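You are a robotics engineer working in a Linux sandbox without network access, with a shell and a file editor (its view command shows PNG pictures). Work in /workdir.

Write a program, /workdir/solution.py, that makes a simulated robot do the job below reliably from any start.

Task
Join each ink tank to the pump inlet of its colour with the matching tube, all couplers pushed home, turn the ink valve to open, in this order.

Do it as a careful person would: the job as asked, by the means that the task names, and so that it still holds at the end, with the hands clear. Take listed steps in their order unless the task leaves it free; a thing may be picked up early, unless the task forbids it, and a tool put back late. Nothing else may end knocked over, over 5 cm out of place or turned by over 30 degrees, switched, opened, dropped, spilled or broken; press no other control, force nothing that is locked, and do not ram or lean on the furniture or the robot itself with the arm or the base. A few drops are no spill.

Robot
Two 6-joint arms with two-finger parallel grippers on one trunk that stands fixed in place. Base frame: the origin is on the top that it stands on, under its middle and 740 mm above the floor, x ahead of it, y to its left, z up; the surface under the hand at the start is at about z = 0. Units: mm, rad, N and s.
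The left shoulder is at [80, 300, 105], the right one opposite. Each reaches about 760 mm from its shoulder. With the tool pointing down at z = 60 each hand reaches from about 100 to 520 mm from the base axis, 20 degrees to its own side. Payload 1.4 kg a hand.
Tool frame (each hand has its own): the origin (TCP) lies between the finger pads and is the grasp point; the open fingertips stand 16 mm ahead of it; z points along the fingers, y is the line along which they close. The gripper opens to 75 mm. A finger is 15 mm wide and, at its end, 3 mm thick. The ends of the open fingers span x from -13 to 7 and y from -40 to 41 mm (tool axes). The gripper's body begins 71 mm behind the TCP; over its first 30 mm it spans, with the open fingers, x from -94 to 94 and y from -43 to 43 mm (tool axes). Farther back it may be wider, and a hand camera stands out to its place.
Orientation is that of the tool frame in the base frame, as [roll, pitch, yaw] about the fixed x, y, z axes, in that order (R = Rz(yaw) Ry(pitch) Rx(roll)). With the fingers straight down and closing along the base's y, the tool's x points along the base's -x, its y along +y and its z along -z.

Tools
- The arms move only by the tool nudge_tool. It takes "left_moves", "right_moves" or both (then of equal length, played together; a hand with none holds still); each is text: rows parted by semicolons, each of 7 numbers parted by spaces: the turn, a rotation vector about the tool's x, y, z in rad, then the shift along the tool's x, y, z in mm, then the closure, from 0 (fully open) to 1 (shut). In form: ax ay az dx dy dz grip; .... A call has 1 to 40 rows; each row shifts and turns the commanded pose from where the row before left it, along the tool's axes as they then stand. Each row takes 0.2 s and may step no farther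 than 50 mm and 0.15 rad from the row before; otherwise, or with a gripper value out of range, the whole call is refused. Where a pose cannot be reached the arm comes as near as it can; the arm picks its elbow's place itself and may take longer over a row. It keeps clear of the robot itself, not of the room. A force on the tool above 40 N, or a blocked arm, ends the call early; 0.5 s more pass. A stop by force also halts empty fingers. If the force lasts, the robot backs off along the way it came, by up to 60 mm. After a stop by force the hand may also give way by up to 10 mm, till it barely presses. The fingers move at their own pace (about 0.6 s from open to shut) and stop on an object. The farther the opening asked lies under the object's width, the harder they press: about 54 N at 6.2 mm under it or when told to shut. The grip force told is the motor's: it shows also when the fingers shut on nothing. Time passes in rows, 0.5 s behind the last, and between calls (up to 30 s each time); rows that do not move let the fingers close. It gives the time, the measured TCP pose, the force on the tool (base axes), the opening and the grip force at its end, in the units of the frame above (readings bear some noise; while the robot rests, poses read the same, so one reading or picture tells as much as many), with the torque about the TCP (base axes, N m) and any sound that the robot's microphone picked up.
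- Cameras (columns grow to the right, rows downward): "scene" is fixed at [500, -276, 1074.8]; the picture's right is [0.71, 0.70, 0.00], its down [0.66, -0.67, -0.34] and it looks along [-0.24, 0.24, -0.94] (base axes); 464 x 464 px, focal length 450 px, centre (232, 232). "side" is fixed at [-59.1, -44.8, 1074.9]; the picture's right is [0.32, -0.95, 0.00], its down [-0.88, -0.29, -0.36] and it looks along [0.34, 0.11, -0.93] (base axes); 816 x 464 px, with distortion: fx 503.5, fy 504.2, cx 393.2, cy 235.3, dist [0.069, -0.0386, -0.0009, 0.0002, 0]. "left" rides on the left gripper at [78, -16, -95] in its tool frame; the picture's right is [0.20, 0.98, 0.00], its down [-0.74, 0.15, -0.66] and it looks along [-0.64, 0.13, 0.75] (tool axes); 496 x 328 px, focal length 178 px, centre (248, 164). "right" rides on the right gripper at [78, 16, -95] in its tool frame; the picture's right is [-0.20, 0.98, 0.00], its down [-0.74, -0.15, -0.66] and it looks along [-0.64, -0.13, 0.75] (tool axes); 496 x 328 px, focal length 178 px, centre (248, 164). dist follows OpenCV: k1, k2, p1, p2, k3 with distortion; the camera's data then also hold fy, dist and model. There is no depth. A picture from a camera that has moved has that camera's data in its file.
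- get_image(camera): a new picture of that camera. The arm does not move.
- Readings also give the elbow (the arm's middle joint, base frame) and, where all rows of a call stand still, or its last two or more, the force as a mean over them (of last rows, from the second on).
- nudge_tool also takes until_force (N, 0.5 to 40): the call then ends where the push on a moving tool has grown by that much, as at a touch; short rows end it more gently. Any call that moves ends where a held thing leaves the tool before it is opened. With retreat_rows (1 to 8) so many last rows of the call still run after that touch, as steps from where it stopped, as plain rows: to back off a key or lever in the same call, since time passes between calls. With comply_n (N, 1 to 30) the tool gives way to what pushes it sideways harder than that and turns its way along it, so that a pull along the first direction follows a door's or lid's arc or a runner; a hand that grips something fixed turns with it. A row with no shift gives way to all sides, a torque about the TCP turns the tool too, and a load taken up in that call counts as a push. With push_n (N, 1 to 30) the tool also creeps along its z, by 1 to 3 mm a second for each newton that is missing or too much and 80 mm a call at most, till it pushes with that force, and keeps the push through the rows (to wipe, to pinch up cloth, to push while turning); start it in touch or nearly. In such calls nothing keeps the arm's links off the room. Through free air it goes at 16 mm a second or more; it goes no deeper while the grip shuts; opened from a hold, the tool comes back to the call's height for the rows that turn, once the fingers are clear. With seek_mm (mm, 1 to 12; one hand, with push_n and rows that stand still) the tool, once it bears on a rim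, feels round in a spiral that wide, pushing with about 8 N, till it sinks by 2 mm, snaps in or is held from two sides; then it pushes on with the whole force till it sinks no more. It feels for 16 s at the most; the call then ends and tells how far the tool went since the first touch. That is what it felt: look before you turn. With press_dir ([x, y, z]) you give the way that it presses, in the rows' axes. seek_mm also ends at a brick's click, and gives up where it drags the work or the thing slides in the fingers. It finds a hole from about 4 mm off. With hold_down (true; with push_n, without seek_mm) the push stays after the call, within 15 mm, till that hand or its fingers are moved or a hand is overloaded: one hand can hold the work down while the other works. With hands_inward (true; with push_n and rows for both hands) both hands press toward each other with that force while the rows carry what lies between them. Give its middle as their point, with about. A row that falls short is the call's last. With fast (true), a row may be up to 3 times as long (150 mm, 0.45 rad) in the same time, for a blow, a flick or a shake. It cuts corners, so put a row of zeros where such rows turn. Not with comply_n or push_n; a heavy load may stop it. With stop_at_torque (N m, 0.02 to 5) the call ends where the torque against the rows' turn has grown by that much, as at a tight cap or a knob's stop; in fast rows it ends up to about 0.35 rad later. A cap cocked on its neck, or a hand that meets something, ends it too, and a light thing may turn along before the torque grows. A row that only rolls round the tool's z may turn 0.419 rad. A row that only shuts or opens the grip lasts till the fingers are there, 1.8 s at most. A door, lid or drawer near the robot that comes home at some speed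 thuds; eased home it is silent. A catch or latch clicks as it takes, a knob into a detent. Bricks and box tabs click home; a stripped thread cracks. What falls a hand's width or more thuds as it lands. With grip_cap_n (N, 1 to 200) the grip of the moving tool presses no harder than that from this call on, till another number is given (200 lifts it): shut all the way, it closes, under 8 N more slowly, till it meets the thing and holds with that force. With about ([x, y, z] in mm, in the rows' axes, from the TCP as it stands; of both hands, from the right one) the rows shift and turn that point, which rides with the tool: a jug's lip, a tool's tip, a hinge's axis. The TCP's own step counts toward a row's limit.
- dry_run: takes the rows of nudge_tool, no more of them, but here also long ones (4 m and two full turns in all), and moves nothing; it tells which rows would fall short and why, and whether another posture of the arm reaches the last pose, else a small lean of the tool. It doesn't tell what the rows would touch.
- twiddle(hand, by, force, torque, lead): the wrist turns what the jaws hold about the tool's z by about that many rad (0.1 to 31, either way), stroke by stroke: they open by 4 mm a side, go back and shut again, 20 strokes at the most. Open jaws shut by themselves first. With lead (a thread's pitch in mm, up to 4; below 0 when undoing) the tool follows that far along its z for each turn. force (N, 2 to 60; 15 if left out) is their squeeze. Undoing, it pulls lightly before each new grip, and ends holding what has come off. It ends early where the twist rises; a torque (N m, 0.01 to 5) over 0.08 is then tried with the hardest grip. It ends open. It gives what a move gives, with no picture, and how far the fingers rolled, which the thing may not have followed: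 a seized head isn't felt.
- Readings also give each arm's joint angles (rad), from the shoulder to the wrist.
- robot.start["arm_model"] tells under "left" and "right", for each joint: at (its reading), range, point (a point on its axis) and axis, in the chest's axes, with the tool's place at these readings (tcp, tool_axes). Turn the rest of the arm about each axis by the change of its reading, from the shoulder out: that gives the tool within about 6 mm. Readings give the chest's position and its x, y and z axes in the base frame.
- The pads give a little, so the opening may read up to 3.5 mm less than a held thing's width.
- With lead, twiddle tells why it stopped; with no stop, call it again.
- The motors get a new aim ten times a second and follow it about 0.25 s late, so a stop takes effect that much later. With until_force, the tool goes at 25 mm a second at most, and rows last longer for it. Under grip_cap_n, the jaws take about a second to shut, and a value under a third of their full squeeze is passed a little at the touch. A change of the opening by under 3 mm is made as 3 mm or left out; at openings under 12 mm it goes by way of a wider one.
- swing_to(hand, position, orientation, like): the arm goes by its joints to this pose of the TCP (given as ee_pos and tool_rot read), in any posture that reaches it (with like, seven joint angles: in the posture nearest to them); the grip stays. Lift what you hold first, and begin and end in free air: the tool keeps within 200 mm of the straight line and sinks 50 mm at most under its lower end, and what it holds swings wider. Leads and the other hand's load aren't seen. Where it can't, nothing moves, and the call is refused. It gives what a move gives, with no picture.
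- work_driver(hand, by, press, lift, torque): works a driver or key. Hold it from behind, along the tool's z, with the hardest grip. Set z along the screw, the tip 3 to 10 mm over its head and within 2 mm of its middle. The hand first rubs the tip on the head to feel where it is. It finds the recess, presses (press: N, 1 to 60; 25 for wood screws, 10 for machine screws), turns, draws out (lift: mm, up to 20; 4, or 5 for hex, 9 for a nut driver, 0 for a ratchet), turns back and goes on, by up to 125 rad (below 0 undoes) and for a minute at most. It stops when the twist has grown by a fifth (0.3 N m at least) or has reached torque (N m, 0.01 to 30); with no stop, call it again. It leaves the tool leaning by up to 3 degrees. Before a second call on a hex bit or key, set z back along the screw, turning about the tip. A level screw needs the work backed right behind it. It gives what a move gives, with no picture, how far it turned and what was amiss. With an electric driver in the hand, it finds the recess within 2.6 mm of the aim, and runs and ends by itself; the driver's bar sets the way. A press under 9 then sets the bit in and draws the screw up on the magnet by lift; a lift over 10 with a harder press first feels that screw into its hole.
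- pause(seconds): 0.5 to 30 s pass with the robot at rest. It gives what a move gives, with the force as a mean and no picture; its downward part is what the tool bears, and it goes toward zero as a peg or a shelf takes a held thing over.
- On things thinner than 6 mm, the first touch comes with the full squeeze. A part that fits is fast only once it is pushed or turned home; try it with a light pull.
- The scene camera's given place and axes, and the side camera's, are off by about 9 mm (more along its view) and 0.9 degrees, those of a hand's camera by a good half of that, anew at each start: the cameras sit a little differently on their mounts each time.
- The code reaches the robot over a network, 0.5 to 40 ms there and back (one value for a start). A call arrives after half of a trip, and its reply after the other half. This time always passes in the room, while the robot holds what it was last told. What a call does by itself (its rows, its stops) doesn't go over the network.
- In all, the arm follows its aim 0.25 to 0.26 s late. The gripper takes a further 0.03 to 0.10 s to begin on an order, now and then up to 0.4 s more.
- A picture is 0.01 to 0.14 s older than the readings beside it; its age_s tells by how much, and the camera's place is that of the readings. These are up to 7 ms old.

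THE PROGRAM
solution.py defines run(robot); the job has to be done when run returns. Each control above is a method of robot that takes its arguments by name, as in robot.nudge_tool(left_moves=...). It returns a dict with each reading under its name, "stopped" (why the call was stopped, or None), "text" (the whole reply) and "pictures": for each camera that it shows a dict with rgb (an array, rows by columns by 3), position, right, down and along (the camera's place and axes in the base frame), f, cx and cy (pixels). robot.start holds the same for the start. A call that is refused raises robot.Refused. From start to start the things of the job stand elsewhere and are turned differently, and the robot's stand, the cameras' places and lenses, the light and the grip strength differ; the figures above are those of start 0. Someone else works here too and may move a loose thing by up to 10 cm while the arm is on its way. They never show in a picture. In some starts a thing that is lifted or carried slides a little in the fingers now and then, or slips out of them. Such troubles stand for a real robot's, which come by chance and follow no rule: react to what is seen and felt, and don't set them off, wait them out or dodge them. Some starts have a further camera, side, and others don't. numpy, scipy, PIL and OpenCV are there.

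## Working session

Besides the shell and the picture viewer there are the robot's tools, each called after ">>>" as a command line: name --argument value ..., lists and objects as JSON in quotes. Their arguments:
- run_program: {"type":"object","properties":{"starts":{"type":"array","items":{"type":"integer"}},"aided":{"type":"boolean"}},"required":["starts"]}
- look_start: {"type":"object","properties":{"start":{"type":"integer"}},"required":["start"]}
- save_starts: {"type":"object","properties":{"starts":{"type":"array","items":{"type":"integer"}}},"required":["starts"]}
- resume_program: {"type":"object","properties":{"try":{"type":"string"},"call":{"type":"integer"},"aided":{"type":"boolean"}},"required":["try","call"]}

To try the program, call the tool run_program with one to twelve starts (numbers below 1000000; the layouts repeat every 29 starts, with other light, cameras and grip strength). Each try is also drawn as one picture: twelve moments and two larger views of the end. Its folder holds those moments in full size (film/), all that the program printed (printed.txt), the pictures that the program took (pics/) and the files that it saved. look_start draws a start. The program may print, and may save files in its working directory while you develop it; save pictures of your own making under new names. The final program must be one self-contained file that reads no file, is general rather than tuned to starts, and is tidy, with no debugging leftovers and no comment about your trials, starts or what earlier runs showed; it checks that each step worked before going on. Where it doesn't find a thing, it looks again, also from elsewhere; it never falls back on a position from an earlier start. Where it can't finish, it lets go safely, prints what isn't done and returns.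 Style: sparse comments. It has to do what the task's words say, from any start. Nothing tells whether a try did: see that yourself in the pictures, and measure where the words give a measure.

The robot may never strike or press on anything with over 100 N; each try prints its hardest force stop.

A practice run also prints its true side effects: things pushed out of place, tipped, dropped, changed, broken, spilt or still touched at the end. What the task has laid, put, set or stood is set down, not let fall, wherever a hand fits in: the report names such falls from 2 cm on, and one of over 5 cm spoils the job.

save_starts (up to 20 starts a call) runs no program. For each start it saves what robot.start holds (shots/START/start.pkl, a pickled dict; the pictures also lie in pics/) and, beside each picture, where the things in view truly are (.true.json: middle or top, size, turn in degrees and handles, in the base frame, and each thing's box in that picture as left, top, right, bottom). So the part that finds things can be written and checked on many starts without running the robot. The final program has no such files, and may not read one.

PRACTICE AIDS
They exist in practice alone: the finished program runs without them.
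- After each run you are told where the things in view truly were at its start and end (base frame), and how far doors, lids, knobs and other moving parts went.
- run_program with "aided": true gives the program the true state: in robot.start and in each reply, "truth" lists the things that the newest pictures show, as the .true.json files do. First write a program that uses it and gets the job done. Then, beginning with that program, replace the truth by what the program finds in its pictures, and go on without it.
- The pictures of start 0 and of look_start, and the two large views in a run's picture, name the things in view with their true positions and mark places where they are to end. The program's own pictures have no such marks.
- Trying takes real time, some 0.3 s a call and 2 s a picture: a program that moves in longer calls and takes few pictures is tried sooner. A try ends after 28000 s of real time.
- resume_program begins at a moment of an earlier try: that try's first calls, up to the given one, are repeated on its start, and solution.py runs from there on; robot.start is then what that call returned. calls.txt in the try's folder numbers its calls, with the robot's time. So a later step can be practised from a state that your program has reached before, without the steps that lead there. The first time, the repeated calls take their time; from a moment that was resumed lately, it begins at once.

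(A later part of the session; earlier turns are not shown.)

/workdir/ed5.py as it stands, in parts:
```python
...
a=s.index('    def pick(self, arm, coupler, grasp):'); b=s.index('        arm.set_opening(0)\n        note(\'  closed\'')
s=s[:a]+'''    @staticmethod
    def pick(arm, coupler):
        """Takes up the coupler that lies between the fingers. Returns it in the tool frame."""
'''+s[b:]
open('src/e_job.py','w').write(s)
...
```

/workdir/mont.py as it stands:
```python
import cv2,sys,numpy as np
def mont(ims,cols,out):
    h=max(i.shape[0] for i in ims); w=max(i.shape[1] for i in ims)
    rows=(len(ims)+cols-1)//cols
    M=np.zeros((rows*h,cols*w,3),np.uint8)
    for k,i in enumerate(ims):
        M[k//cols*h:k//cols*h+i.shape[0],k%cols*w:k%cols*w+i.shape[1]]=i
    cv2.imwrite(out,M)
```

View /workdir/v/a.png

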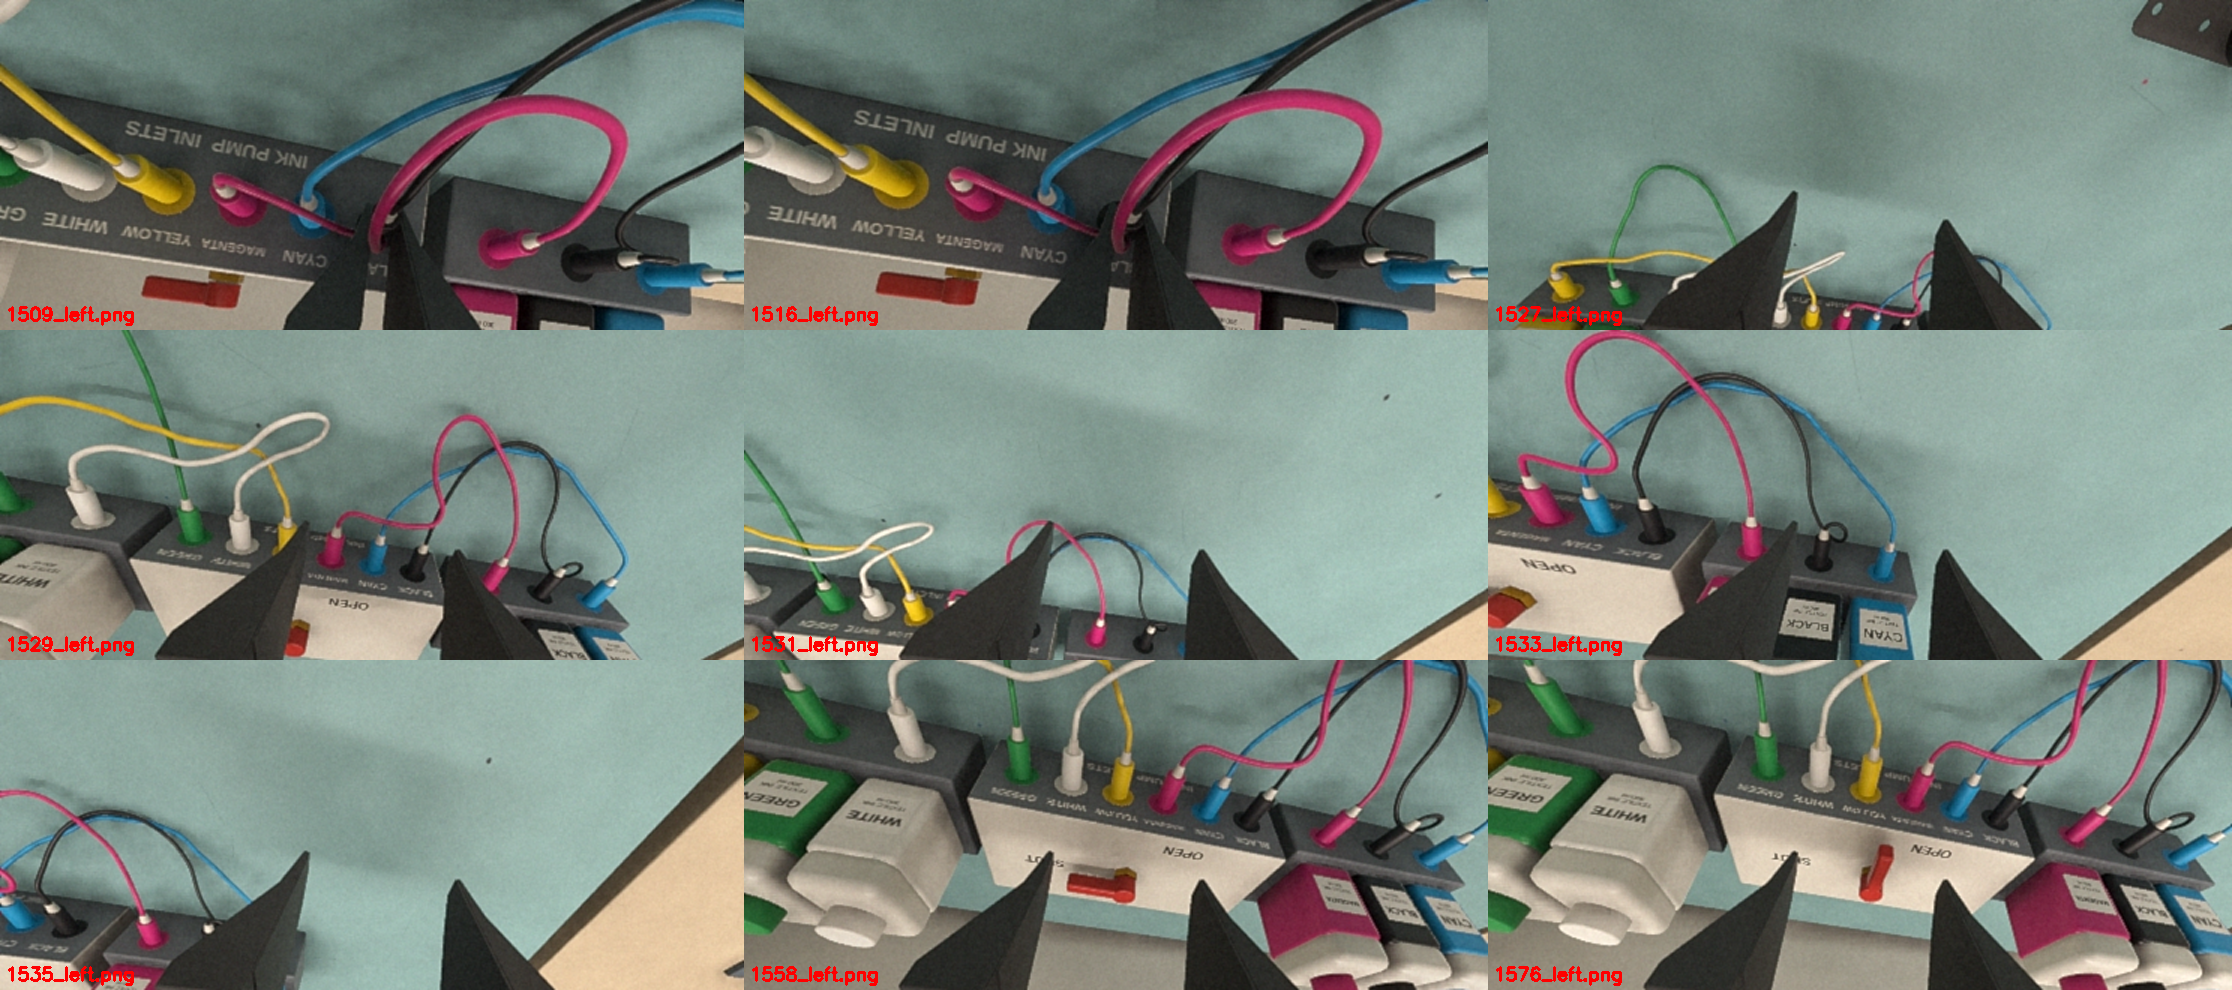

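>>> run_program --starts '[635419,286232,748377,384196,799130,699603,939088,843158,746592,663102,919956,547191]'

```text
start 635419: the program ran to its end; ended at 924 s after 708 calls; force stops 0; side effects: none; picture: runs/041_start635419/film.png
truly, at the start (base frame, mm): magenta ink tube middle [266.0, 296.0, 3.0]; magenta coupler middle [370.0, 314.0, 8.0], turned -98.0 degrees; magenta coupler middle [361.0, 251.0, 8.0], turned -98.0 degrees; cyan ink tube middle [180.0, 56.0, 4.0]; cyan coupler middle [267.0, 115.0, 7.0], turned -72.0 degrees; cyan coupler middle [284.0, 57.0, 8.0], turned -75.0 degrees; white ink tube middle [283.0, 65.0, 3.0]; white coupler middle [386.0, 94.0, 8.0], turned -91.0 degrees; white coupler middle [382.0, 30.0, 8.0], turned -91.0 degrees; black ink tube middle [226.0, -20.0, 3.0]; black coupler middle [330.0, -27.0, 8.0], turned -113.0 degrees; black coupler middle [310.0, -88.0, 8.0], turned -112.0 degrees; yellow ink tube middle [249.0, -174.0, 3.0]; yellow coupler middle [355.0, -185.0, 8.0], turned -113.0 degrees; yellow coupler middle [329.0, -244.0, 8.0], turned -113.0 degrees; green ink tube middle [297.0, -389.0, 3.0]
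truly, at the end (base frame, mm): magenta ink tube middle [331.0, 87.0, 23.0]; magenta coupler middle [422.0, 170.0, 45.0], turned -91.0 degrees; magenta coupler middle [422.0, 10.0, 45.0], turned -90.0 degrees; cyan ink tube middle [348.0, 172.0, 24.0]; cyan coupler middle [422.0, 290.0, 45.0], turned -90.0 degrees; cyan coupler middle [422.0, 50.0, 44.0], turned -91.0 degrees; white ink tube middle [327.0, -129.0, 22.0]; white coupler middle [422.0, -70.0, 45.0], turned -90.0 degrees; white coupler middle [422.0, -190.0, 45.0], turned -90.0 degrees; black ink tube middle [328.0, 163.0, 24.0]; black coupler middle [422.0, 230.0, 45.0], turned -90.0 degrees; black coupler middle [422.0, 90.0, 45.0], turned -91.0 degrees; yellow ink tube middle [362.0, -170.0, 31.0]; yellow coupler middle [422.0, -30.0, 45.0], turned -90.0 degrees; yellow coupler middle [422.0, -310.0, 45.0], turned -90.0 degrees; green ink tube middle [327.0, -178.0, 25.0]

start 286232: the program ran to its end; ended at 1117 s after 844 calls; force stops 0; side effects: none; picture: runs/041_start286232/film.png
truly, at the start (base frame, mm): magenta ink tube middle [184.0, 181.0, 4.0]; magenta coupler middle [273.0, 240.0, 7.0], turned -74.0 degrees; magenta coupler middle [291.0, 171.0, 8.0], turned -79.0 degrees; cyan ink tube middle [277.0, 154.0, 4.0]; cyan coupler middle [374.0, 203.0, 8.0], turned -81.0 degrees; cyan coupler middle [377.0, 141.0, 8.0], turned -78.0 degrees; white ink tube middle [273.0, 81.0, 4.0]; white coupler middle [375.0, 89.0, 8.0], turned -105.0 degrees; white coupler middle [367.0, 27.0, 7.0], turned -103.0 degrees; black ink tube middle [261.0, -83.0, 3.0]; black coupler middle [348.0, -22.0, 8.0], turned -72.0 degrees; black coupler middle [367.0, -83.0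, 8.0], turned -72.0 degrees; yellow ink tube middle [288.0, -206.0, 3.0]; yellow coupler middle [392.0, -182.0, 8.0], turned -95.0 degrees; yellow coupler middle [386.0, -246.0, 8.0], turned -95.0 degrees; green ink tube middle [177.0, -252.0, 3.0]
truly, at the end (base frame, mm): magenta ink tube middle [331.0, 92.0, 23.0]; magenta coupler middle [422.0, 170.0, 45.0], turned -90.0 degrees; magenta coupler middle [422.0, 10.0, 45.0], turned -90.0 degrees; cyan ink tube middle [349.0, 170.0, 22.0]; cyan coupler middle [422.0, 289.0, 45.0], turned -88.0 degrees; cyan coupler middle [422.0, 50.0, 45.0], turned -90.0 degrees; white ink tube middle [326.0, -130.0, 23.0]; white coupler middle [422.0, -70.0, 45.0], turned -90.0 degrees; white coupler middle [422.0, -190.0, 45.0], turned -90.0 degrees; black ink tube middle [327.0, 162.0, 25.0]; black coupler middle [422.0, 230.0, 45.0], turned -90.0 degrees; black coupler middle [422.0, 90.0, 45.0], turned -90.0 degrees; yellow ink tube middle [362.0, -169.0, 26.0]; yellow coupler middle [422.0, -30.0, 45.0], turned -89.0 degrees; yellow coupler middle [422.0, -309.0, 45.0], turned -93.0 degrees; green ink tube middle [327.0, -181.0, 27.0]
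Trying again: the cyan tube is not where it was seen.
Trying again: the cyan tube is not where it was seen.

start 748377: the program ran to its end; ended at 955 s after 726 calls; force stops 0; side effects: none; picture: runs/041_start748377/film.png
truly, at the start (base frame, mm): magenta ink tube middle [187.0, 285.0, 3.0]; magenta coupler middle [289.0, 314.0, 8.0], turned -92.0 degrees; magenta coupler middle [287.0, 251.0, 8.0], turned -92.0 degrees; cyan ink tube middle [270.0, 203.0, 3.0]; cyan coupler middle [374.0, 223.0, 8.0], turned -97.0 degrees; cyan coupler middle [366.0, 159.0, 8.0], turned -97.0 degrees; white ink tube middle [282.0, 15.0, 3.0]; white coupler middle [356.0, 91.0, 8.0], turned -62.0 degrees; white coupler middle [386.0, 34.0, 8.0], turned -62.0 degrees; black ink tube middle [262.0, -77.0, 3.0]; black coupler middle [361.0, -40.0, 8.0], turned -87.0 degrees; black coupler middle [365.0, -103.0, 8.0], turned -87.0 degrees; yellow ink tube middle [204.0, -180.0, 3.0]; yellow coupler middle [299.0, -131.0, 8.0], turned -80.0 degrees; yellow coupler middle [309.0, -194.0, 8.0], turned -80.0 degrees; green ink tube middle [176.0, -354.0, 3.0]
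truly, at the end (base frame, mm): magenta ink tube middle [331.0, 87.0, 22.0]; magenta coupler middle [422.0, 170.0, 45.0], turned -89.0 degrees; magenta coupler middle [422.0, 10.0, 45.0], turned -90.0 degrees; cyan ink tube middle [347.0, 169.0, 25.0]; cyan coupler middle [422.0, 290.0, 45.0], turned -90.0 degrees; cyan coupler middle [422.0, 50.0, 45.0], turned -90.0 degrees; white ink tube middle [326.0, -131.0, 25.0]; white coupler middle [422.0, -70.0, 45.0], turned -90.0 degrees; white coupler middle [422.0, -190.0, 45.0], turned -90.0 degrees; black ink tube middle [377.0, 167.0, 28.0]; black coupler middle [422.0, 230.0, 45.0], turned -93.0 degrees; black coupler middle [422.0, 90.0, 45.0], turned -90.0 degrees; yellow ink tube middle [361.0, -170.0, 31.0]; yellow coupler middle [422.0, -30.0, 45.0], turned -89.0 degrees; yellow coupler middle [422.0, -310.0, 45.0], turned -91.0 degrees; green ink tube middle [328.0, -178.0, 24.0]

start 384196: the program ran to its end; ended at 986 s after 720 calls; force stops 0; side effects: none; picture: runs/041_start384196/film.png
truly, at the start (base frame, mm): magenta ink tube middle [208.0, 184.0, 3.0]; magenta coupler middle [303.0, 231.0, 8.0], turned -82.0 degrees; magenta coupler middle [312.0, 168.0, 8.0], turned -82.0 degrees; cyan ink tube middle [198.0, 74.0, 3.0]; cyan coupler middle [302.0, 92.0, 8.0], turned -98.0 degrees; cyan coupler middle [293.0, 29.0, 8.0], turned -98.0 degrees; white ink tube middle [286.0, -64.0, 3.0]; white coupler middle [383.0, -21.0, 8.0], turned -84.0 degrees; white coupler middle [390.0, -85.0, 8.0], turned -84.0 degrees; black ink tube middle [275.0, -174.0, 4.0]; black coupler middle [375.0, -140.0, 8.0], turned -89.0 degrees; black coupler middle [376.0, -204.0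, 7.0], turned -89.0 degrees; yellow ink tube middle [207.0, -211.0, 3.0]; yellow coupler middle [302.0, -165.0, 8.0], turned -82.0 degrees; yellow coupler middle [311.0, -229.0, 8.0], turned -82.0 degrees; green ink tube middle [242.0, -407.0, 3.0]
truly, at the end (base frame, mm): magenta ink tube middle [331.0, -11.0, 23.0]; magenta coupler middle [422.0, 70.0, 45.0], turned -90.0 degrees; magenta coupler middle [422.0, -90.0, 45.0], turned -90.0 degrees; cyan ink tube middle [344.0, 72.0, 32.0]; cyan coupler middle [422.0, 190.0, 45.0], turned -90.0 degrees; cyan coupler middle [422.0, -50.0, 45.0], turned -91.0 degrees; white ink tube middle [326.0, -230.0, 25.0]; white coupler middle [422.0, -170.0, 45.0], turned -90.0 degrees; white coupler middle [422.0, -290.0, 45.0], turned -90.0 degrees; black ink tube middle [328.0, 63.0, 23.0]; black coupler middle [422.0, 130.0, 45.0], turned -90.0 degrees; black coupler middle [422.0, -10.0, 45.0], turned -91.0 degrees; yellow ink tube middle [361.0, -269.0, 31.0]; yellow coupler middle [422.0, -130.0, 45.0], turned -89.0 degrees; yellow coupler middle [422.0, -410.0, 45.0], turned -91.0 degrees; green ink tube middle [328.0, -278.0, 24.0]
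Trying again: the hand would touch a tank.

start 799130: the program ran to its end; ended at 947 s after 710 calls; force stops 0; side effects: none; picture: runs/041_start799130/film.png
truly, at the start (base frame, mm): magenta ink tube middle [249.0, 356.0, 3.0]; magenta coupler middle [338.0, 414.0, 8.0], turned -75.0 degrees; magenta coupler middle [355.0, 352.0, 8.0], turned -75.0 degrees; cyan ink tube middle [264.0, 277.0, 4.0]; cyan coupler middle [372.0, 297.0, 7.0], turned -92.0 degrees; cyan coupler middle [356.0, 245.0, 7.0], turned -91.0 degrees; white ink tube middle [282.0, 198.0, 3.0]; white coupler middle [388.0, 190.0, 8.0], turned -110.0 degrees; white coupler middle [364.0, 131.0, 8.0], turned -112.0 degrees; black ink tube middle [264.0, 58.0, 3.0]; black coupler middle [369.0, 50.0, 8.0], turned -112.0 degrees; black coupler middle [345.0, -10.0, 8.0], turned -112.0 degrees; yellow ink tube middle [213.0, -81.0, 3.0]; yellow coupler middle [318.0, -68.0, 8.0], turned -100.0 degrees; yellow coupler middle [307.0, -130.0, 8.0], turned -100.0 degrees; green ink tube middle [262.0, -217.0, 3.0]
truly, at the end (base frame, mm): magenta ink tube middle [332.0, 199.0, 27.0]; magenta coupler middle [422.0, 270.0, 45.0], turned -90.0 degrees; magenta coupler middle [422.0, 110.0, 45.0], turned -90.0 degrees; cyan ink tube middle [347.0, 268.0, 25.0]; cyan coupler middle [422.0, 390.0, 45.0], turned -89.0 degrees; cyan coupler middle [422.0, 150.0, 45.0], turned -90.0 degrees; white ink tube middle [326.0, -30.0, 24.0]; white coupler middle [422.0, 30.0, 45.0], turned -90.0 degrees; white coupler middle [422.0, -90.0, 45.0], turned -90.0 degrees; black ink tube middle [328.0, 261.0, 24.0]; black coupler middle [422.0, 330.0, 45.0], turned -90.0 degrees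; black coupler middle [422.0, 190.0, 45.0], turned -90.0 degrees; yellow ink tube middle [361.0, -71.0, 33.0]; yellow coupler middle [422.0, 70.0, 45.0], turned -89.0 degrees; yellow coupler middle [422.0, -210.0, 45.0], turned -90.0 degrees; green ink tube middle [327.0, -77.0, 25.0]

start 699603: the program ran to its end; ended at 951 s after 717 calls; force stops 0; side effects: none; picture: runs/041_start699603/film.png
truly, at the start (base frame, mm): magenta ink tube middle [288.0, 303.0, 3.0]; magenta coupler middle [386.0, 342.0, 8.0], turned -86.0 degrees; magenta coupler middle [391.0, 278.0, 8.0], turned -86.0 degrees; cyan ink tube middle [169.0, 47.0, 3.0]; cyan coupler middle [272.0, 73.0, 8.0], turned -94.0 degrees; cyan coupler middle [268.0, 9.0, 8.0], turned -94.0 degrees; white ink tube middle [293.0, 17.0, 3.0]; white coupler middle [399.0, 20.0, 8.0], turned -106.0 degrees; white coupler middle [381.0, -41.0, 8.0], turned -106.0 degrees; black ink tube middle [235.0, -154.0, 3.0]; black coupler middle [332.0, -100.0, 8.0], turned -76.0 degrees; black coupler middle [337.0, -181.0, 8.0], turned -87.0 degrees; yellow ink tube middle [277.0, -246.0, 3.0]; yellow coupler middle [386.0, -238.0, 8.0], turned -99.0 degrees; yellow coupler middle [366.0, -294.0, 8.0], turned -101.0 degrees; green ink tube middle [200.0, -406.0, 3.0]
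truly, at the end (base frame, mm): magenta ink tube middle [331.0, 39.0, 23.0]; magenta coupler middle [422.0, 120.0, 45.0], turned -90.0 degrees; magenta coupler middle [422.0, -40.0, 45.0], turned -91.0 degrees; cyan ink tube middle [347.0, 122.0, 26.0]; cyan coupler middle [422.0, 240.0, 45.0], turned -90.0 degrees; cyan coupler middle [422.0, 0.0, 45.0], turned -91.0 degrees; white ink tube middle [326.0, -177.0, 24.0]; white coupler middle [422.0, -120.0, 45.0], turned -90.0 degrees; white coupler middle [422.0, -240.0, 45.0], turned -90.0 degrees; black ink tube middle [328.0, 111.0, 24.0]; black coupler middle [422.0, 180.0, 45.0], turned -90.0 degrees; black coupler middle [422.0, 40.0, 45.0], turned -90.0 degrees; yellow ink tube middle [361.0, -220.0, 32.0]; yellow coupler middle [422.0, -80.0, 45.0], turned -89.0 degrees; yellow coupler middle [422.0, -360.0, 45.0], turned -90.0 degrees; green ink tube middle [328.0, -229.0, 24.0]

start 939088: the program ran to its end; ended at 972 s after 744 calls; force stops 0; side effects: none; picture: runs/041_start939088/film.png
truly, at the start (base frame, mm): magenta ink tube middle [237.0, 392.0, 3.0]; magenta coupler middle [342.0, 400.0, 8.0], turned -104.0 degrees; magenta coupler middle [327.0, 338.0, 8.0], turned -104.0 degrees; cyan ink tube middle [279.0, 239.0, 3.0]; cyan coupler middle [368.0, 295.0, 8.0], turned -76.0 degrees; cyan coupler middle [384.0, 233.0, 8.0], turned -76.0 degrees; white ink tube middle [216.0, 90.0, 3.0]; white coupler middle [307.0, 145.0, 8.0], turned -77.0 degrees; white coupler middle [321.0, 83.0, 8.0], turned -77.0 degrees; black ink tube middle [258.0, 69.0, 4.0]; black coupler middle [358.0, 33.0, 7.0], turned -126.0 degrees; black coupler middle [319.0, -18.0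, 7.0], turned -129.0 degrees; yellow ink tube middle [286.0, -125.0, 3.0]; yellow coupler middle [391.0, -113.0, 8.0], turned -101.0 degrees; yellow coupler middle [379.0, -176.0, 8.0], turned -101.0 degrees; green ink tube middle [256.0, -249.0, 3.0]
truly, at the end (base frame, mm): magenta ink tube middle [331.0, 139.0, 23.0]; magenta coupler middle [422.0, 220.0, 45.0], turned -90.0 degrees; magenta coupler middle [422.0, 60.0, 45.0], turned -90.0 degrees; cyan ink tube middle [347.0, 221.0, 26.0]; cyan coupler middle [422.0, 340.0, 45.0], turned -90.0 degrees; cyan coupler middle [422.0, 100.0, 45.0], turned -90.0 degrees; white ink tube middle [327.0, -77.0, 24.0]; white coupler middle [422.0, -20.0, 45.0], turned -89.0 degrees; white coupler middle [422.0, -140.0, 45.0], turned -91.0 degrees; black ink tube middle [328.0, 213.0, 24.0]; black coupler middle [422.0, 280.0, 45.0], turned -90.0 degrees; black coupler middle [422.0, 140.0, 45.0], turned -91.0 degrees; yellow ink tube middle [359.0, -120.0, 35.0]; yellow coupler middle [422.0, 20.0, 45.0], turned -89.0 degrees; yellow coupler middle [422.0, -260.0, 45.0], turned -91.0 degrees; green ink tube middle [329.0, -128.0, 22.0]

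start 843158: the program ran to its end; ended at 795 s after 619 calls; force stops 0; side effects: none; picture: runs/041_start843158/film.png
truly, at the start (base frame, mm): magenta ink tube middle [175.0, 329.0, 3.0]; magenta coupler middle [276.0, 298.0, 8.0], turned -125.0 degrees; magenta coupler middle [240.0, 246.0, 8.0], turned -125.0 degrees; cyan ink tube middle [265.0, 162.0, 3.0]; cyan coupler middle [350.0, 224.0, 8.0], turned -71.0 degrees; cyan coupler middle [371.0, 164.0, 8.0], turned -71.0 degrees; white ink tube middle [204.0, 45.0, 3.0]; white coupler middle [308.0, 65.0, 8.0], turned -97.0 degrees; white coupler middle [300.0, 1.0, 8.0], turned -97.0 degrees; black ink tube middle [262.0, -113.0, 3.0]; black coupler middle [350.0, -64.0, 8.0], turned -71.0 degrees; black coupler middle [370.0, -125.0, 8.0], turned -71.0 degrees; yellow ink tube middle [194.0, -188.0, 3.0]; yellow coupler middle [290.0, -145.0, 8.0], turned -84.0 degrees; yellow coupler middle [297.0, -208.0, 8.0], turned -84.0 degrees; green ink tube middle [293.0, -395.0, 3.0]
truly, at the end (base frame, mm): magenta ink tube middle [331.0, 89.0, 23.0]; magenta coupler middle [422.0, 170.0, 45.0], turned -90.0 degrees; magenta coupler middle [422.0, 10.0, 45.0], turned -91.0 degrees; cyan ink tube middle [347.0, 169.0, 27.0]; cyan coupler middle [422.0, 290.0, 45.0], turned -90.0 degrees; cyan coupler middle [422.0, 50.0, 45.0], turned -90.0 degrees; white ink tube middle [326.0, -131.0, 24.0]; white coupler middle [422.0, -70.0, 45.0], turned -89.0 degrees; white coupler middle [422.0, -190.0, 45.0], turned -90.0 degrees; black ink tube middle [329.0, 169.0, 25.0]; black coupler middle [422.0, 230.0, 45.0], turned -90.0 degrees; black coupler middle [422.0, 90.0, 45.0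], turned -90.0 degrees; yellow ink tube middle [362.0, -170.0, 31.0]; yellow coupler middle [422.0, -30.0, 45.0], turned -89.0 degrees; yellow coupler middle [422.0, -310.0, 45.0], turned -91.0 degrees; green ink tube middle [327.0, -179.0, 25.0]

start 746592: the program ran to its end; ended at 930 s after 713 calls; force stops 0; side effects: none; picture: runs/041_start746592/film.png
truly, at the start (base frame, mm): magenta ink tube middle [142.0, 104.0, 3.0]; magenta coupler middle [239.0, 146.0, 8.0], turned -84.0 degrees; magenta coupler middle [246.0, 83.0, 8.0], turned -84.0 degrees; cyan ink tube middle [161.0, -50.0, 3.0]; cyan coupler middle [245.0, 14.0, 8.0], turned -70.0 degrees; cyan coupler middle [267.0, -46.0, 8.0], turned -70.0 degrees; white ink tube middle [294.0, -17.0, 5.0]; white coupler middle [402.0, 13.0, 8.0], turned -115.0 degrees; white coupler middle [374.0, -45.0, 7.0], turned -115.0 degrees; black ink tube middle [225.0, -155.0, 3.0]; black coupler middle [331.0, -149.0, 8.0], turned -104.0 degrees; black coupler middle [315.0, -211.0, 8.0], turned -104.0 degrees; yellow ink tube middle [264.0, -287.0, 3.0]; yellow coupler middle [369.0, -270.0, 8.0], turned -98.0 degrees; yellow coupler middle [359.0, -333.0, 8.0], turned -98.0 degrees; green ink tube middle [273.0, -420.0, 3.0]
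truly, at the end (base frame, mm): magenta ink tube middle [331.0, -12.0, 24.0]; magenta coupler middle [422.0, 70.0, 45.0], turned -90.0 degrees; magenta coupler middle [422.0, -90.0, 45.0], turned -90.0 degrees; cyan ink tube middle [347.0, 71.0, 27.0]; cyan coupler middle [422.0, 190.0, 45.0], turned -90.0 degrees; cyan coupler middle [422.0, -50.0, 45.0], turned -91.0 degrees; white ink tube middle [330.0, -250.0, 27.0]; white coupler middle [422.0, -170.0, 45.0], turned -90.0 degrees; white coupler middle [422.0, -290.0, 45.0], turned -91.0 degrees; black ink tube middle [328.0, 62.0, 24.0]; black coupler middle [422.0, 130.0, 45.0], turned -90.0 degrees; black coupler middle [422.0, -10.0, 45.0], turned -91.0 degrees; yellow ink tube middle [361.0, -270.0, 33.0]; yellow coupler middle [422.0, -130.0, 45.0], turned -90.0 degrees; yellow coupler middle [422.0, -410.0, 45.0], turned -91.0 degrees; green ink tube middle [328.0, -278.0, 24.0]

start 663102: the program ran to its end; ended at 892 s after 672 calls; force stops 0; side effects: none; picture: runs/041_start663102/film.png
truly, at the start (base frame, mm): magenta ink tube middle [213.0, 335.0, 3.0]; magenta coupler middle [317.0, 317.0, 8.0], turned -117.0 degrees; magenta coupler middle [288.0, 261.0, 8.0], turned -117.0 degrees; cyan ink tube middle [243.0, 163.0, 3.0]; cyan coupler middle [339.0, 207.0, 8.0], turned -83.0 degrees; cyan coupler middle [346.0, 143.0, 8.0], turned -83.0 degrees; white ink tube middle [245.0, 12.0, 3.0]; white coupler middle [339.0, 60.0, 8.0], turned -81.0 degrees; white coupler middle [349.0, -4.0, 8.0], turned -81.0 degrees; black ink tube middle [220.0, -85.0, 3.0]; black coupler middle [322.0, -56.0, 8.0], turned -92.0 degrees; black coupler middle [320.0, -120.0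, 8.0], turned -92.0 degrees; yellow ink tube middle [291.0, -170.0, 3.0]; yellow coupler middle [394.0, -148.0, 8.0], turned -96.0 degrees; yellow coupler middle [388.0, -212.0, 8.0], turned -96.0 degrees; green ink tube middle [189.0, -281.0, 3.0]
truly, at the end (base frame, mm): magenta ink tube middle [330.0, 91.0, 26.0]; magenta coupler middle [422.0, 170.0, 45.0], turned -90.0 degrees; magenta coupler middle [422.0, 10.0, 45.0], turned -90.0 degrees; cyan ink tube middle [347.0, 169.0, 26.0]; cyan coupler middle [422.0, 290.0, 45.0], turned -89.0 degrees; cyan coupler middle [422.0, 50.0, 45.0], turned -90.0 degrees; white ink tube middle [326.0, -131.0, 25.0]; white coupler middle [422.0, -70.0, 45.0], turned -90.0 degrees; white coupler middle [422.0, -190.0, 45.0], turned -90.0 degrees; black ink tube middle [328.0, 161.0, 24.0]; black coupler middle [422.0, 230.0, 45.0], turned -90.0 degrees; black coupler middle [422.0, 90.0, 45.0], turned -90.0 degrees; yellow ink tube middle [361.0, -169.0, 31.0]; yellow coupler middle [422.0, -30.0, 45.0], turned -89.0 degrees; yellow coupler middle [422.0, -310.0, 45.0], turned -91.0 degrees; green ink tube middle [328.0, -178.0, 24.0]

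start 919956: the program ran to its end; ended at 765 s after 599 calls; force stops 0; side effects: none; picture: runs/041_start919956/film.png
truly, at the start (base frame, mm): magenta ink tube middle [169.0, 321.0, 3.0]; magenta coupler middle [273.0, 299.0, 8.0], turned -120.0 degrees; magenta coupler middle [241.0, 243.0, 8.0], turned -120.0 degrees; cyan ink tube middle [256.0, 106.0, 3.0]; cyan coupler middle [329.0, 183.0, 8.0], turned -61.0 degrees; cyan coupler middle [358.0, 126.0, 8.0], turned -59.0 degrees; white ink tube middle [217.0, 34.0, 6.0]; white coupler middle [312.0, 83.0, 7.0], turned -80.0 degrees; white coupler middle [323.0, 18.0, 8.0], turned -80.0 degrees; black ink tube middle [278.0, -31.0, 3.0]; black coupler middle [381.0, -52.0, 8.0], turned -119.0 degrees; black coupler middle [351.0, -108.0, 8.0], turned -119.0 degrees; yellow ink tube middle [268.0, -227.0, 3.0]; yellow coupler middle [359.0, -173.0, 8.0], turned -77.0 degrees; yellow coupler middle [373.0, -235.0, 8.0], turned -77.0 degrees; green ink tube middle [268.0, -378.0, 3.0]
truly, at the end (base frame, mm): magenta ink tube middle [330.0, 89.0, 23.0]; magenta coupler middle [422.0, 170.0, 44.0], turned -90.0 degrees; magenta coupler middle [422.0, 10.0, 45.0], turned -91.0 degrees; cyan ink tube middle [347.0, 171.0, 26.0]; cyan coupler middle [422.0, 290.0, 45.0], turned -90.0 degrees; cyan coupler middle [422.0, 50.0, 45.0], turned -90.0 degrees; white ink tube middle [326.0, -130.0, 24.0]; white coupler middle [422.0, -70.0, 45.0], turned -90.0 degrees; white coupler middle [422.0, -190.0, 45.0], turned -90.0 degrees; black ink tube middle [328.0, 162.0, 25.0]; black coupler middle [422.0, 230.0, 45.0], turned -90.0 degrees; black coupler middle [422.0, 90.0, 45.0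], turned -90.0 degrees; yellow ink tube middle [361.0, -170.0, 33.0]; yellow coupler middle [422.0, -30.0, 45.0], turned -89.0 degrees; yellow coupler middle [422.0, -310.0, 45.0], turned -90.0 degrees; green ink tube middle [327.0, -179.0, 26.0]

start 547191: the program ran to its end; ended at 802 s after 628 calls; force stops 0; side effects: none; picture: runs/041_start547191/film.png
truly, at the start (base frame, mm): magenta ink tube middle [257.0, 356.0, 3.0]; magenta coupler middle [359.0, 386.0, 8.0], turned -92.0 degrees; magenta coupler middle [357.0, 322.0, 8.0], turned -92.0 degrees; cyan ink tube middle [279.0, 184.0, 3.0]; cyan coupler middle [384.0, 199.0, 8.0], turned -99.0 degrees; cyan coupler middle [374.0, 136.0, 8.0], turned -99.0 degrees; white ink tube middle [239.0, 37.0, 3.0]; white coupler middle [337.0, 76.0, 8.0], turned -86.0 degrees; white coupler middle [342.0, 12.0, 8.0], turned -86.0 degrees; black ink tube middle [243.0, -91.0, 3.0]; black coupler middle [331.0, -32.0, 8.0], turned -74.0 degrees; black coupler middle [349.0, -93.0, 8.0], turned -74.0 degrees; yellow ink tube middle [234.0, -215.0, 3.0]; yellow coupler middle [329.0, -167.0, 8.0], turned -81.0 degrees; yellow coupler middle [339.0, -230.0, 8.0], turned -81.0 degrees; green ink tube middle [228.0, -327.0, 3.0]
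truly, at the end (base frame, mm): magenta ink tube middle [331.0, 89.0, 23.0]; magenta coupler middle [422.0, 170.0, 45.0], turned -90.0 degrees; magenta coupler middle [422.0, 10.0, 45.0], turned -90.0 degrees; cyan ink tube middle [347.0, 169.0, 26.0]; cyan coupler middle [422.0, 290.0, 45.0], turned -90.0 degrees; cyan coupler middle [422.0, 50.0, 45.0], turned -90.0 degrees; white ink tube middle [326.0, -130.0, 24.0]; white coupler middle [422.0, -70.0, 45.0], turned -90.0 degrees; white coupler middle [422.0, -190.0, 44.0], turned -90.0 degrees; black ink tube middle [328.0, 162.0, 24.0]; black coupler middle [422.0, 230.0, 45.0], turned -90.0 degrees; black coupler middle [422.0, 90.0, 45.0], turned -91.0 degrees; yellow ink tube middle [361.0, -170.0, 32.0]; yellow coupler middle [422.0, -30.0, 45.0], turned -90.0 degrees; yellow coupler middle [422.0, -310.0, 45.0], turned -91.0 degrees; green ink tube middle [328.0, -178.0, 24.0]
Trying again: the cyan tube is not where it was seen.
```

>>> run_program --starts '[71070,842065,485977,780880,939947]'

```text
start 71070: the program ran to its end; ended at 767 s after 597 calls; force stops 0; side effects: none; picture: runs/042_start71070/film.png
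truly, at the start (base frame, mm): magenta ink tube middle [172.0, 318.0, 3.0]; magenta coupler middle [277.0, 303.0, 8.0], turned -116.0 degrees; magenta coupler middle [249.0, 245.0, 8.0], turned -116.0 degrees; cyan ink tube middle [220.0, 203.0, 3.0]; cyan coupler middle [323.0, 239.0, 8.0], turned -95.0 degrees; cyan coupler middle [317.0, 175.0, 8.0], turned -95.0 degrees; white ink tube middle [254.0, 36.0, 3.0]; white coupler middle [342.0, 95.0, 8.0], turned -74.0 degrees; white coupler middle [360.0, 34.0, 8.0], turned -74.0 degrees; black ink tube middle [269.0, -62.0, 3.0]; black coupler middle [368.0, -23.0, 8.0], turned -86.0 degrees; black coupler middle [373.0, -87.0, 8.0], turned -86.0 degrees; yellow ink tube middle [212.0, -247.0, 3.0]; yellow coupler middle [282.0, -167.0, 8.0], turned -59.0 degrees; yellow coupler middle [315.0, -222.0, 8.0], turned -59.0 degrees; green ink tube middle [244.0, -393.0, 3.0]
truly, at the end (base frame, mm): magenta ink tube middle [331.0, 88.0, 23.0]; magenta coupler middle [422.0, 170.0, 45.0], turned -90.0 degrees; magenta coupler middle [422.0, 10.0, 45.0], turned -90.0 degrees; cyan ink tube middle [348.0, 167.0, 25.0]; cyan coupler middle [422.0, 290.0, 44.0], turned -90.0 degrees; cyan coupler middle [422.0, 50.0, 45.0], turned -90.0 degrees; white ink tube middle [326.0, -129.0, 23.0]; white coupler middle [422.0, -70.0, 45.0], turned -89.0 degrees; white coupler middle [422.0, -190.0, 44.0], turned -90.0 degrees; black ink tube middle [328.0, 161.0, 24.0]; black coupler middle [422.0, 230.0, 45.0], turned -90.0 degrees; black coupler middle [422.0, 90.0, 45.0], turned -91.0 degrees; yellow ink tube middle [361.0, -171.0, 32.0]; yellow coupler middle [422.0, -30.0, 45.0], turned -89.0 degrees; yellow coupler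 middle [422.0, -310.0, 45.0], turned -90.0 degrees; green ink tube middle [327.0, -179.0, 25.0]

start 842065: the program ran to its end; ended at 868 s after 688 calls; force stops 0; side effects: none; picture: runs/042_start842065/film.png
truly, at the start (base frame, mm): magenta ink tube middle [279.0, 261.0, 3.0]; magenta coupler middle [341.0, 347.0, 8.0], turned -54.0 degrees; magenta coupler middle [379.0, 295.0, 8.0], turned -54.0 degrees; cyan ink tube middle [211.0, 163.0, 3.0]; cyan coupler middle [306.0, 209.0, 8.0], turned -82.0 degrees; cyan coupler middle [315.0, 145.0, 8.0], turned -82.0 degrees; white ink tube middle [223.0, 69.0, 3.0]; white coupler middle [328.0, 62.0, 8.0], turned -111.0 degrees; white coupler middle [305.0, 3.0, 8.0], turned -111.0 degrees; black ink tube middle [214.0, -73.0, 3.0]; black coupler middle [317.0, -50.0, 8.0], turned -95.0 degrees; black coupler middle [312.0, -113.0, 8.0], turned -95.0 degrees; yellow ink tube middle [278.0, -187.0, 3.0]; yellow coupler middle [377.0, -149.0, 8.0], turned -87.0 degrees; yellow coupler middle [380.0, -213.0, 8.0], turned -87.0 degrees; green ink tube middle [253.0, -369.0, 3.0]
truly, at the end (base frame, mm): magenta ink tube middle [331.0, 89.0, 24.0]; magenta coupler middle [422.0, 170.0, 46.0], turned -90.0 degrees; magenta coupler middle [422.0, 10.0, 45.0], turned -90.0 degrees; cyan ink tube middle [347.0, 171.0, 27.0]; cyan coupler middle [422.0, 290.0, 45.0], turned -90.0 degrees; cyan coupler middle [422.0, 50.0, 45.0], turned -90.0 degrees; white ink tube middle [326.0, -131.0, 23.0]; white coupler middle [422.0, -70.0, 45.0], turned -90.0 degrees; white coupler middle [422.0, -190.0, 44.0], turned -89.0 degrees; black ink tube middle [328.0, 162.0, 24.0]; black coupler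 middle [422.0, 230.0, 45.0], turned -90.0 degrees; black coupler middle [422.0, 90.0, 45.0], turned -90.0 degrees; yellow ink tube middle [361.0, -170.0, 32.0]; yellow coupler middle [422.0, -30.0, 45.0], turned -89.0 degrees; yellow coupler middle [422.0, -310.0, 45.0], turned -91.0 degrees; green ink tube middle [327.0, -179.0, 26.0]
Trying again: the left hand does not hold the coupler.

start 485977: the program ran to its end; ended at 1044 s after 809 calls; force stops 0; side effects: none; picture: runs/042_start485977/film.png
truly, at the start (base frame, mm): magenta ink tube middle [220.0, 312.0, 3.0]; magenta coupler middle [286.0, 394.0, 8.0], turned -57.0 degrees; magenta coupler middle [321.0, 341.0, 8.0], turned -57.0 degrees; cyan ink tube middle [217.0, 218.0, 3.0]; cyan coupler middle [318.0, 248.0, 8.0], turned -91.0 degrees; cyan coupler middle [317.0, 185.0, 8.0], turned -91.0 degrees; white ink tube middle [282.0, 131.0, 3.0]; white coupler middle [388.0, 138.0, 8.0], turned -104.0 degrees; white coupler middle [373.0, 75.0, 8.0], turned -104.0 degrees; black ink tube middle [275.0, -31.0, 3.0]; black coupler middle [362.0, 29.0, 8.0], turned -73.0 degrees; black coupler middle [381.0, -32.0, 8.0], turned -73.0 degrees; yellow ink tube middle [276.0, -143.0, 4.0]; yellow coupler middle [366.0, -88.0, 7.0], turned -75.0 degrees; yellow coupler middle [381.0, -150.0, 7.0], turned -78.0 degrees; green ink tube middle [255.0, -218.0, 5.0]
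truly, at the end (base frame, mm): magenta ink tube middle [331.0, 138.0, 23.0]; magenta coupler middle [422.0, 220.0, 44.0], turned -90.0 degrees; magenta coupler middle [422.0, 60.0, 45.0], turned -90.0 degrees; cyan ink tube middle [347.0, 218.0, 26.0]; cyan coupler middle [422.0, 340.0, 45.0], turned -89.0 degrees; cyan coupler middle [422.0, 100.0, 45.0], turned -90.0 degrees; white ink tube middle [326.0, -81.0, 23.0]; white coupler middle [422.0, -20.0, 45.0], turned -90.0 degrees; white coupler middle [422.0, -140.0, 45.0], turned -90.0 degrees; black ink tube middle [328.0, 211.0, 23.0]; black coupler middle [422.0, 280.0, 45.0], turned -90.0 degrees; black coupler middle [422.0, 140.0, 45.0], turned -90.0 degrees; yellow ink tube middle [358.0, -119.0, 37.0]; yellow coupler middle [422.0, 20.0, 45.0], turned -90.0 degrees; yellow coupler middle [422.0, -259.0, 45.0], turned -92.0 degrees; green ink tube middle [328.0, -128.0, 24.0]
Trying again: the cyan coupler does not go in.
Trying again: the hand would touch a tank.

start 780880: the program ran to its end; ended at 1681 s after 1286 calls; force stops 0; side effects: none; picture: runs/042_start780880/film.png
truly, at the start (base frame, mm): magenta ink tube middle [261.0, 301.0, 3.0]; magenta coupler middle [354.0, 351.0, 8.0], turned -80.0 degrees; magenta coupler middle [365.0, 288.0, 8.0], turned -80.0 degrees; cyan ink tube middle [259.0, 174.0, 3.0]; cyan coupler middle [364.0, 185.0, 8.0], turned -101.0 degrees; cyan coupler middle [352.0, 122.0, 8.0], turned -101.0 degrees; white ink tube middle [260.0, -3.0, 3.0]; white coupler middle [343.0, 62.0, 8.0], turned -69.0 degrees; white coupler middle [366.0, 2.0, 8.0], turned -69.0 degrees; black ink tube middle [231.0, -114.0, 3.0]; black coupler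 middle [314.0, -49.0, 8.0], turned -69.0 degrees; black coupler middle [337.0, -108.0, 8.0], turned -69.0 degrees; yellow ink tube middle [220.0, -253.0, 3.0]; yellow coupler middle [301.0, -185.0, 8.0], turned -68.0 degrees; yellow coupler middle [325.0, -244.0, 8.0], turned -68.0 degrees; green ink tube middle [249.0, -364.0, 3.0]
truly, at the end (base frame, mm): magenta ink tube middle [330.0, 89.0, 22.0]; magenta coupler middle [422.0, 170.0, 44.0], turned -91.0 degrees; magenta coupler middle [422.0, 10.0, 45.0], turned -90.0 degrees; cyan ink tube middle [347.0, 169.0, 26.0]; cyan coupler middle [422.0, 290.0, 45.0], turned -90.0 degrees; cyan coupler middle [422.0, 50.0, 45.0], turned -90.0 degrees; white ink tube middle [330.0, -142.0, 29.0]; white coupler middle [422.0, -70.0, 45.0], turned -90.0 degrees; white coupler middle [422.0, -190.0, 45.0], turned -90.0 degrees; black ink tube middle [328.0, 161.0, 33.0]; black coupler middle [422.0, 230.0, 45.0], turned -90.0 degrees; black coupler middle [422.0, 90.0, 45.0], turned -90.0 degrees; yellow ink tube middle [361.0, -170.0, 33.0]; yellow coupler middle [422.0, -30.0, 45.0], turned -89.0 degrees; yellow coupler middle [422.0, -310.0, 45.0], turned -91.0 degrees; green ink tube middle [328.0, -178.0, 24.0]
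Trying again: the magenta coupler does not go in.
Trying again: the left hand does not hold the coupler.
Trying again: the magenta coupler does not go in.
Trying again: the black coupler does not go in.
Trying again: the right hand does not hold the coupler.

start 939947: the program ran to its end; ended at 977 s after 734 calls; force stops 0; side effects: none; picture: runs/042_start939947/film.png
truly, at the start (base frame, mm): magenta ink tube middle [282.0, 359.0, 3.0]; magenta coupler middle [372.0, 415.0, 8.0], turned -76.0 degrees; magenta coupler middle [387.0, 353.0, 8.0], turned -76.0 degrees; cyan ink tube middle [182.0, 186.0, 3.0]; cyan coupler middle [276.0, 235.0, 8.0], turned -80.0 degrees; cyan coupler middle [287.0, 172.0, 8.0], turned -80.0 degrees; white ink tube middle [280.0, 74.0, 3.0]; white coupler middle [362.0, 139.0, 8.0], turned -69.0 degrees; white coupler middle [386.0, 80.0, 8.0], turned -68.0 degrees; black ink tube middle [273.0, -13.0, 3.0]; black coupler middle [378.0, 3.0, 8.0], turned -99.0 degrees; black coupler middle [367.0, -60.0, 8.0], turned -100.0 degrees; yellow ink tube middle [268.0, -200.0, 3.0]; yellow coupler middle [356.0, -142.0, 8.0], turned -75.0 degrees; yellow coupler middle [373.0, -204.0, 8.0], turned -75.0 degrees; green ink tube middle [249.0, -320.0, 3.0]
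truly, at the end (base frame, mm): magenta ink tube middle [331.0, 139.0, 22.0]; magenta coupler middle [422.0, 220.0, 44.0], turned -90.0 degrees; magenta coupler middle [422.0, 60.0, 45.0], turned -90.0 degrees; cyan ink tube middle [347.0, 221.0, 26.0]; cyan coupler middle [422.0, 340.0, 45.0], turned -90.0 degrees; cyan coupler middle [422.0, 100.0, 45.0], turned -90.0 degrees; white ink tube middle [326.0, -80.0, 23.0]; white coupler middle [422.0, -20.0, 45.0], turned -90.0 degrees; white coupler middle [422.0, -140.0, 45.0], turned -90.0 degrees; black ink tube middle [328.0, 211.0, 24.0]; black coupler middle [422.0, 280.0, 45.0], turned -90.0 degrees; black coupler middle [422.0, 140.0, 45.0], turned -90.0 degrees; yellow ink tube middle [362.0, -120.0, 31.0]; yellow coupler middle [422.0, 20.0, 45.0], turned -89.0 degrees; yellow coupler middle [422.0, -260.0, 45.0], turned -90.0 degrees; green ink tube middle [327.0, -129.0, 25.0]
Trying again: the black tube is not where it was seen.
Trying again: the black tube is not where it was seen.
Trying again: the black tube is not where it was seen.
```

```bash
cd /workdir && python3 - <<'E'
import glob,cv2
from mont import mont
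ds=sorted(glob.glob('runs/04[12]_start*'))
ims=[]
for d in ds:
    im=cv2.imread(sorted(glob.glob(d+'/film/*'))[-1])[:,120:520].copy()
    cv2.putText(im,d.split('start')[1],(5,20),0,.7,(0,0,255),2); ims.append(im)
mont(ims,5,'v/a.png')
ims=[]
for d in ds:
    P=sorted(glob.glob(d+'/pics/*.png'),key=lambda p:int(p.split('/')[-1].split('_')[0]))
    im=cv2.imread(P[-1])[:240].copy(); cv2.putText(im,d.split('start')[1],(5,232),0,.7,(0,0,255),2); ims.append(im)
mont(ims,4,'v/b.png')
E
grep -H "Not done\|not drawn" runs/04[012]_*/printed.txt
echo "tries with retries: $(grep -l 'Trying again' runs/04[012]_*/printed.txt | wc -l)"
for k in "does not go in" "not where it was seen" "would touch a tank" "turned in the fingers" "does not hold" "left the tool"; do echo "$k: $(cat runs/04[012]_*/printed.txt | grep -c "$k") times in $(grep -l "$k" runs/04[012]_*/printed.txt | wc -l) tries"; done
md5sum solution.py runs/04[012]_*/solution.py | awk '{print $1}' | sort | uniq -c
```

```text
tries with retries: 13
does not go in: 9 times in 6 tries
not where it was seen: 6 times in 3 tries
would touch a tank: 4 times in 4 tries
turned in the fingers: 2 times in 2 tries
does not hold: 4 times in 3 tries
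left the tool: 1 times in 1 tries
     30 52addf793a9b294909ff6f77edc2e62a
```

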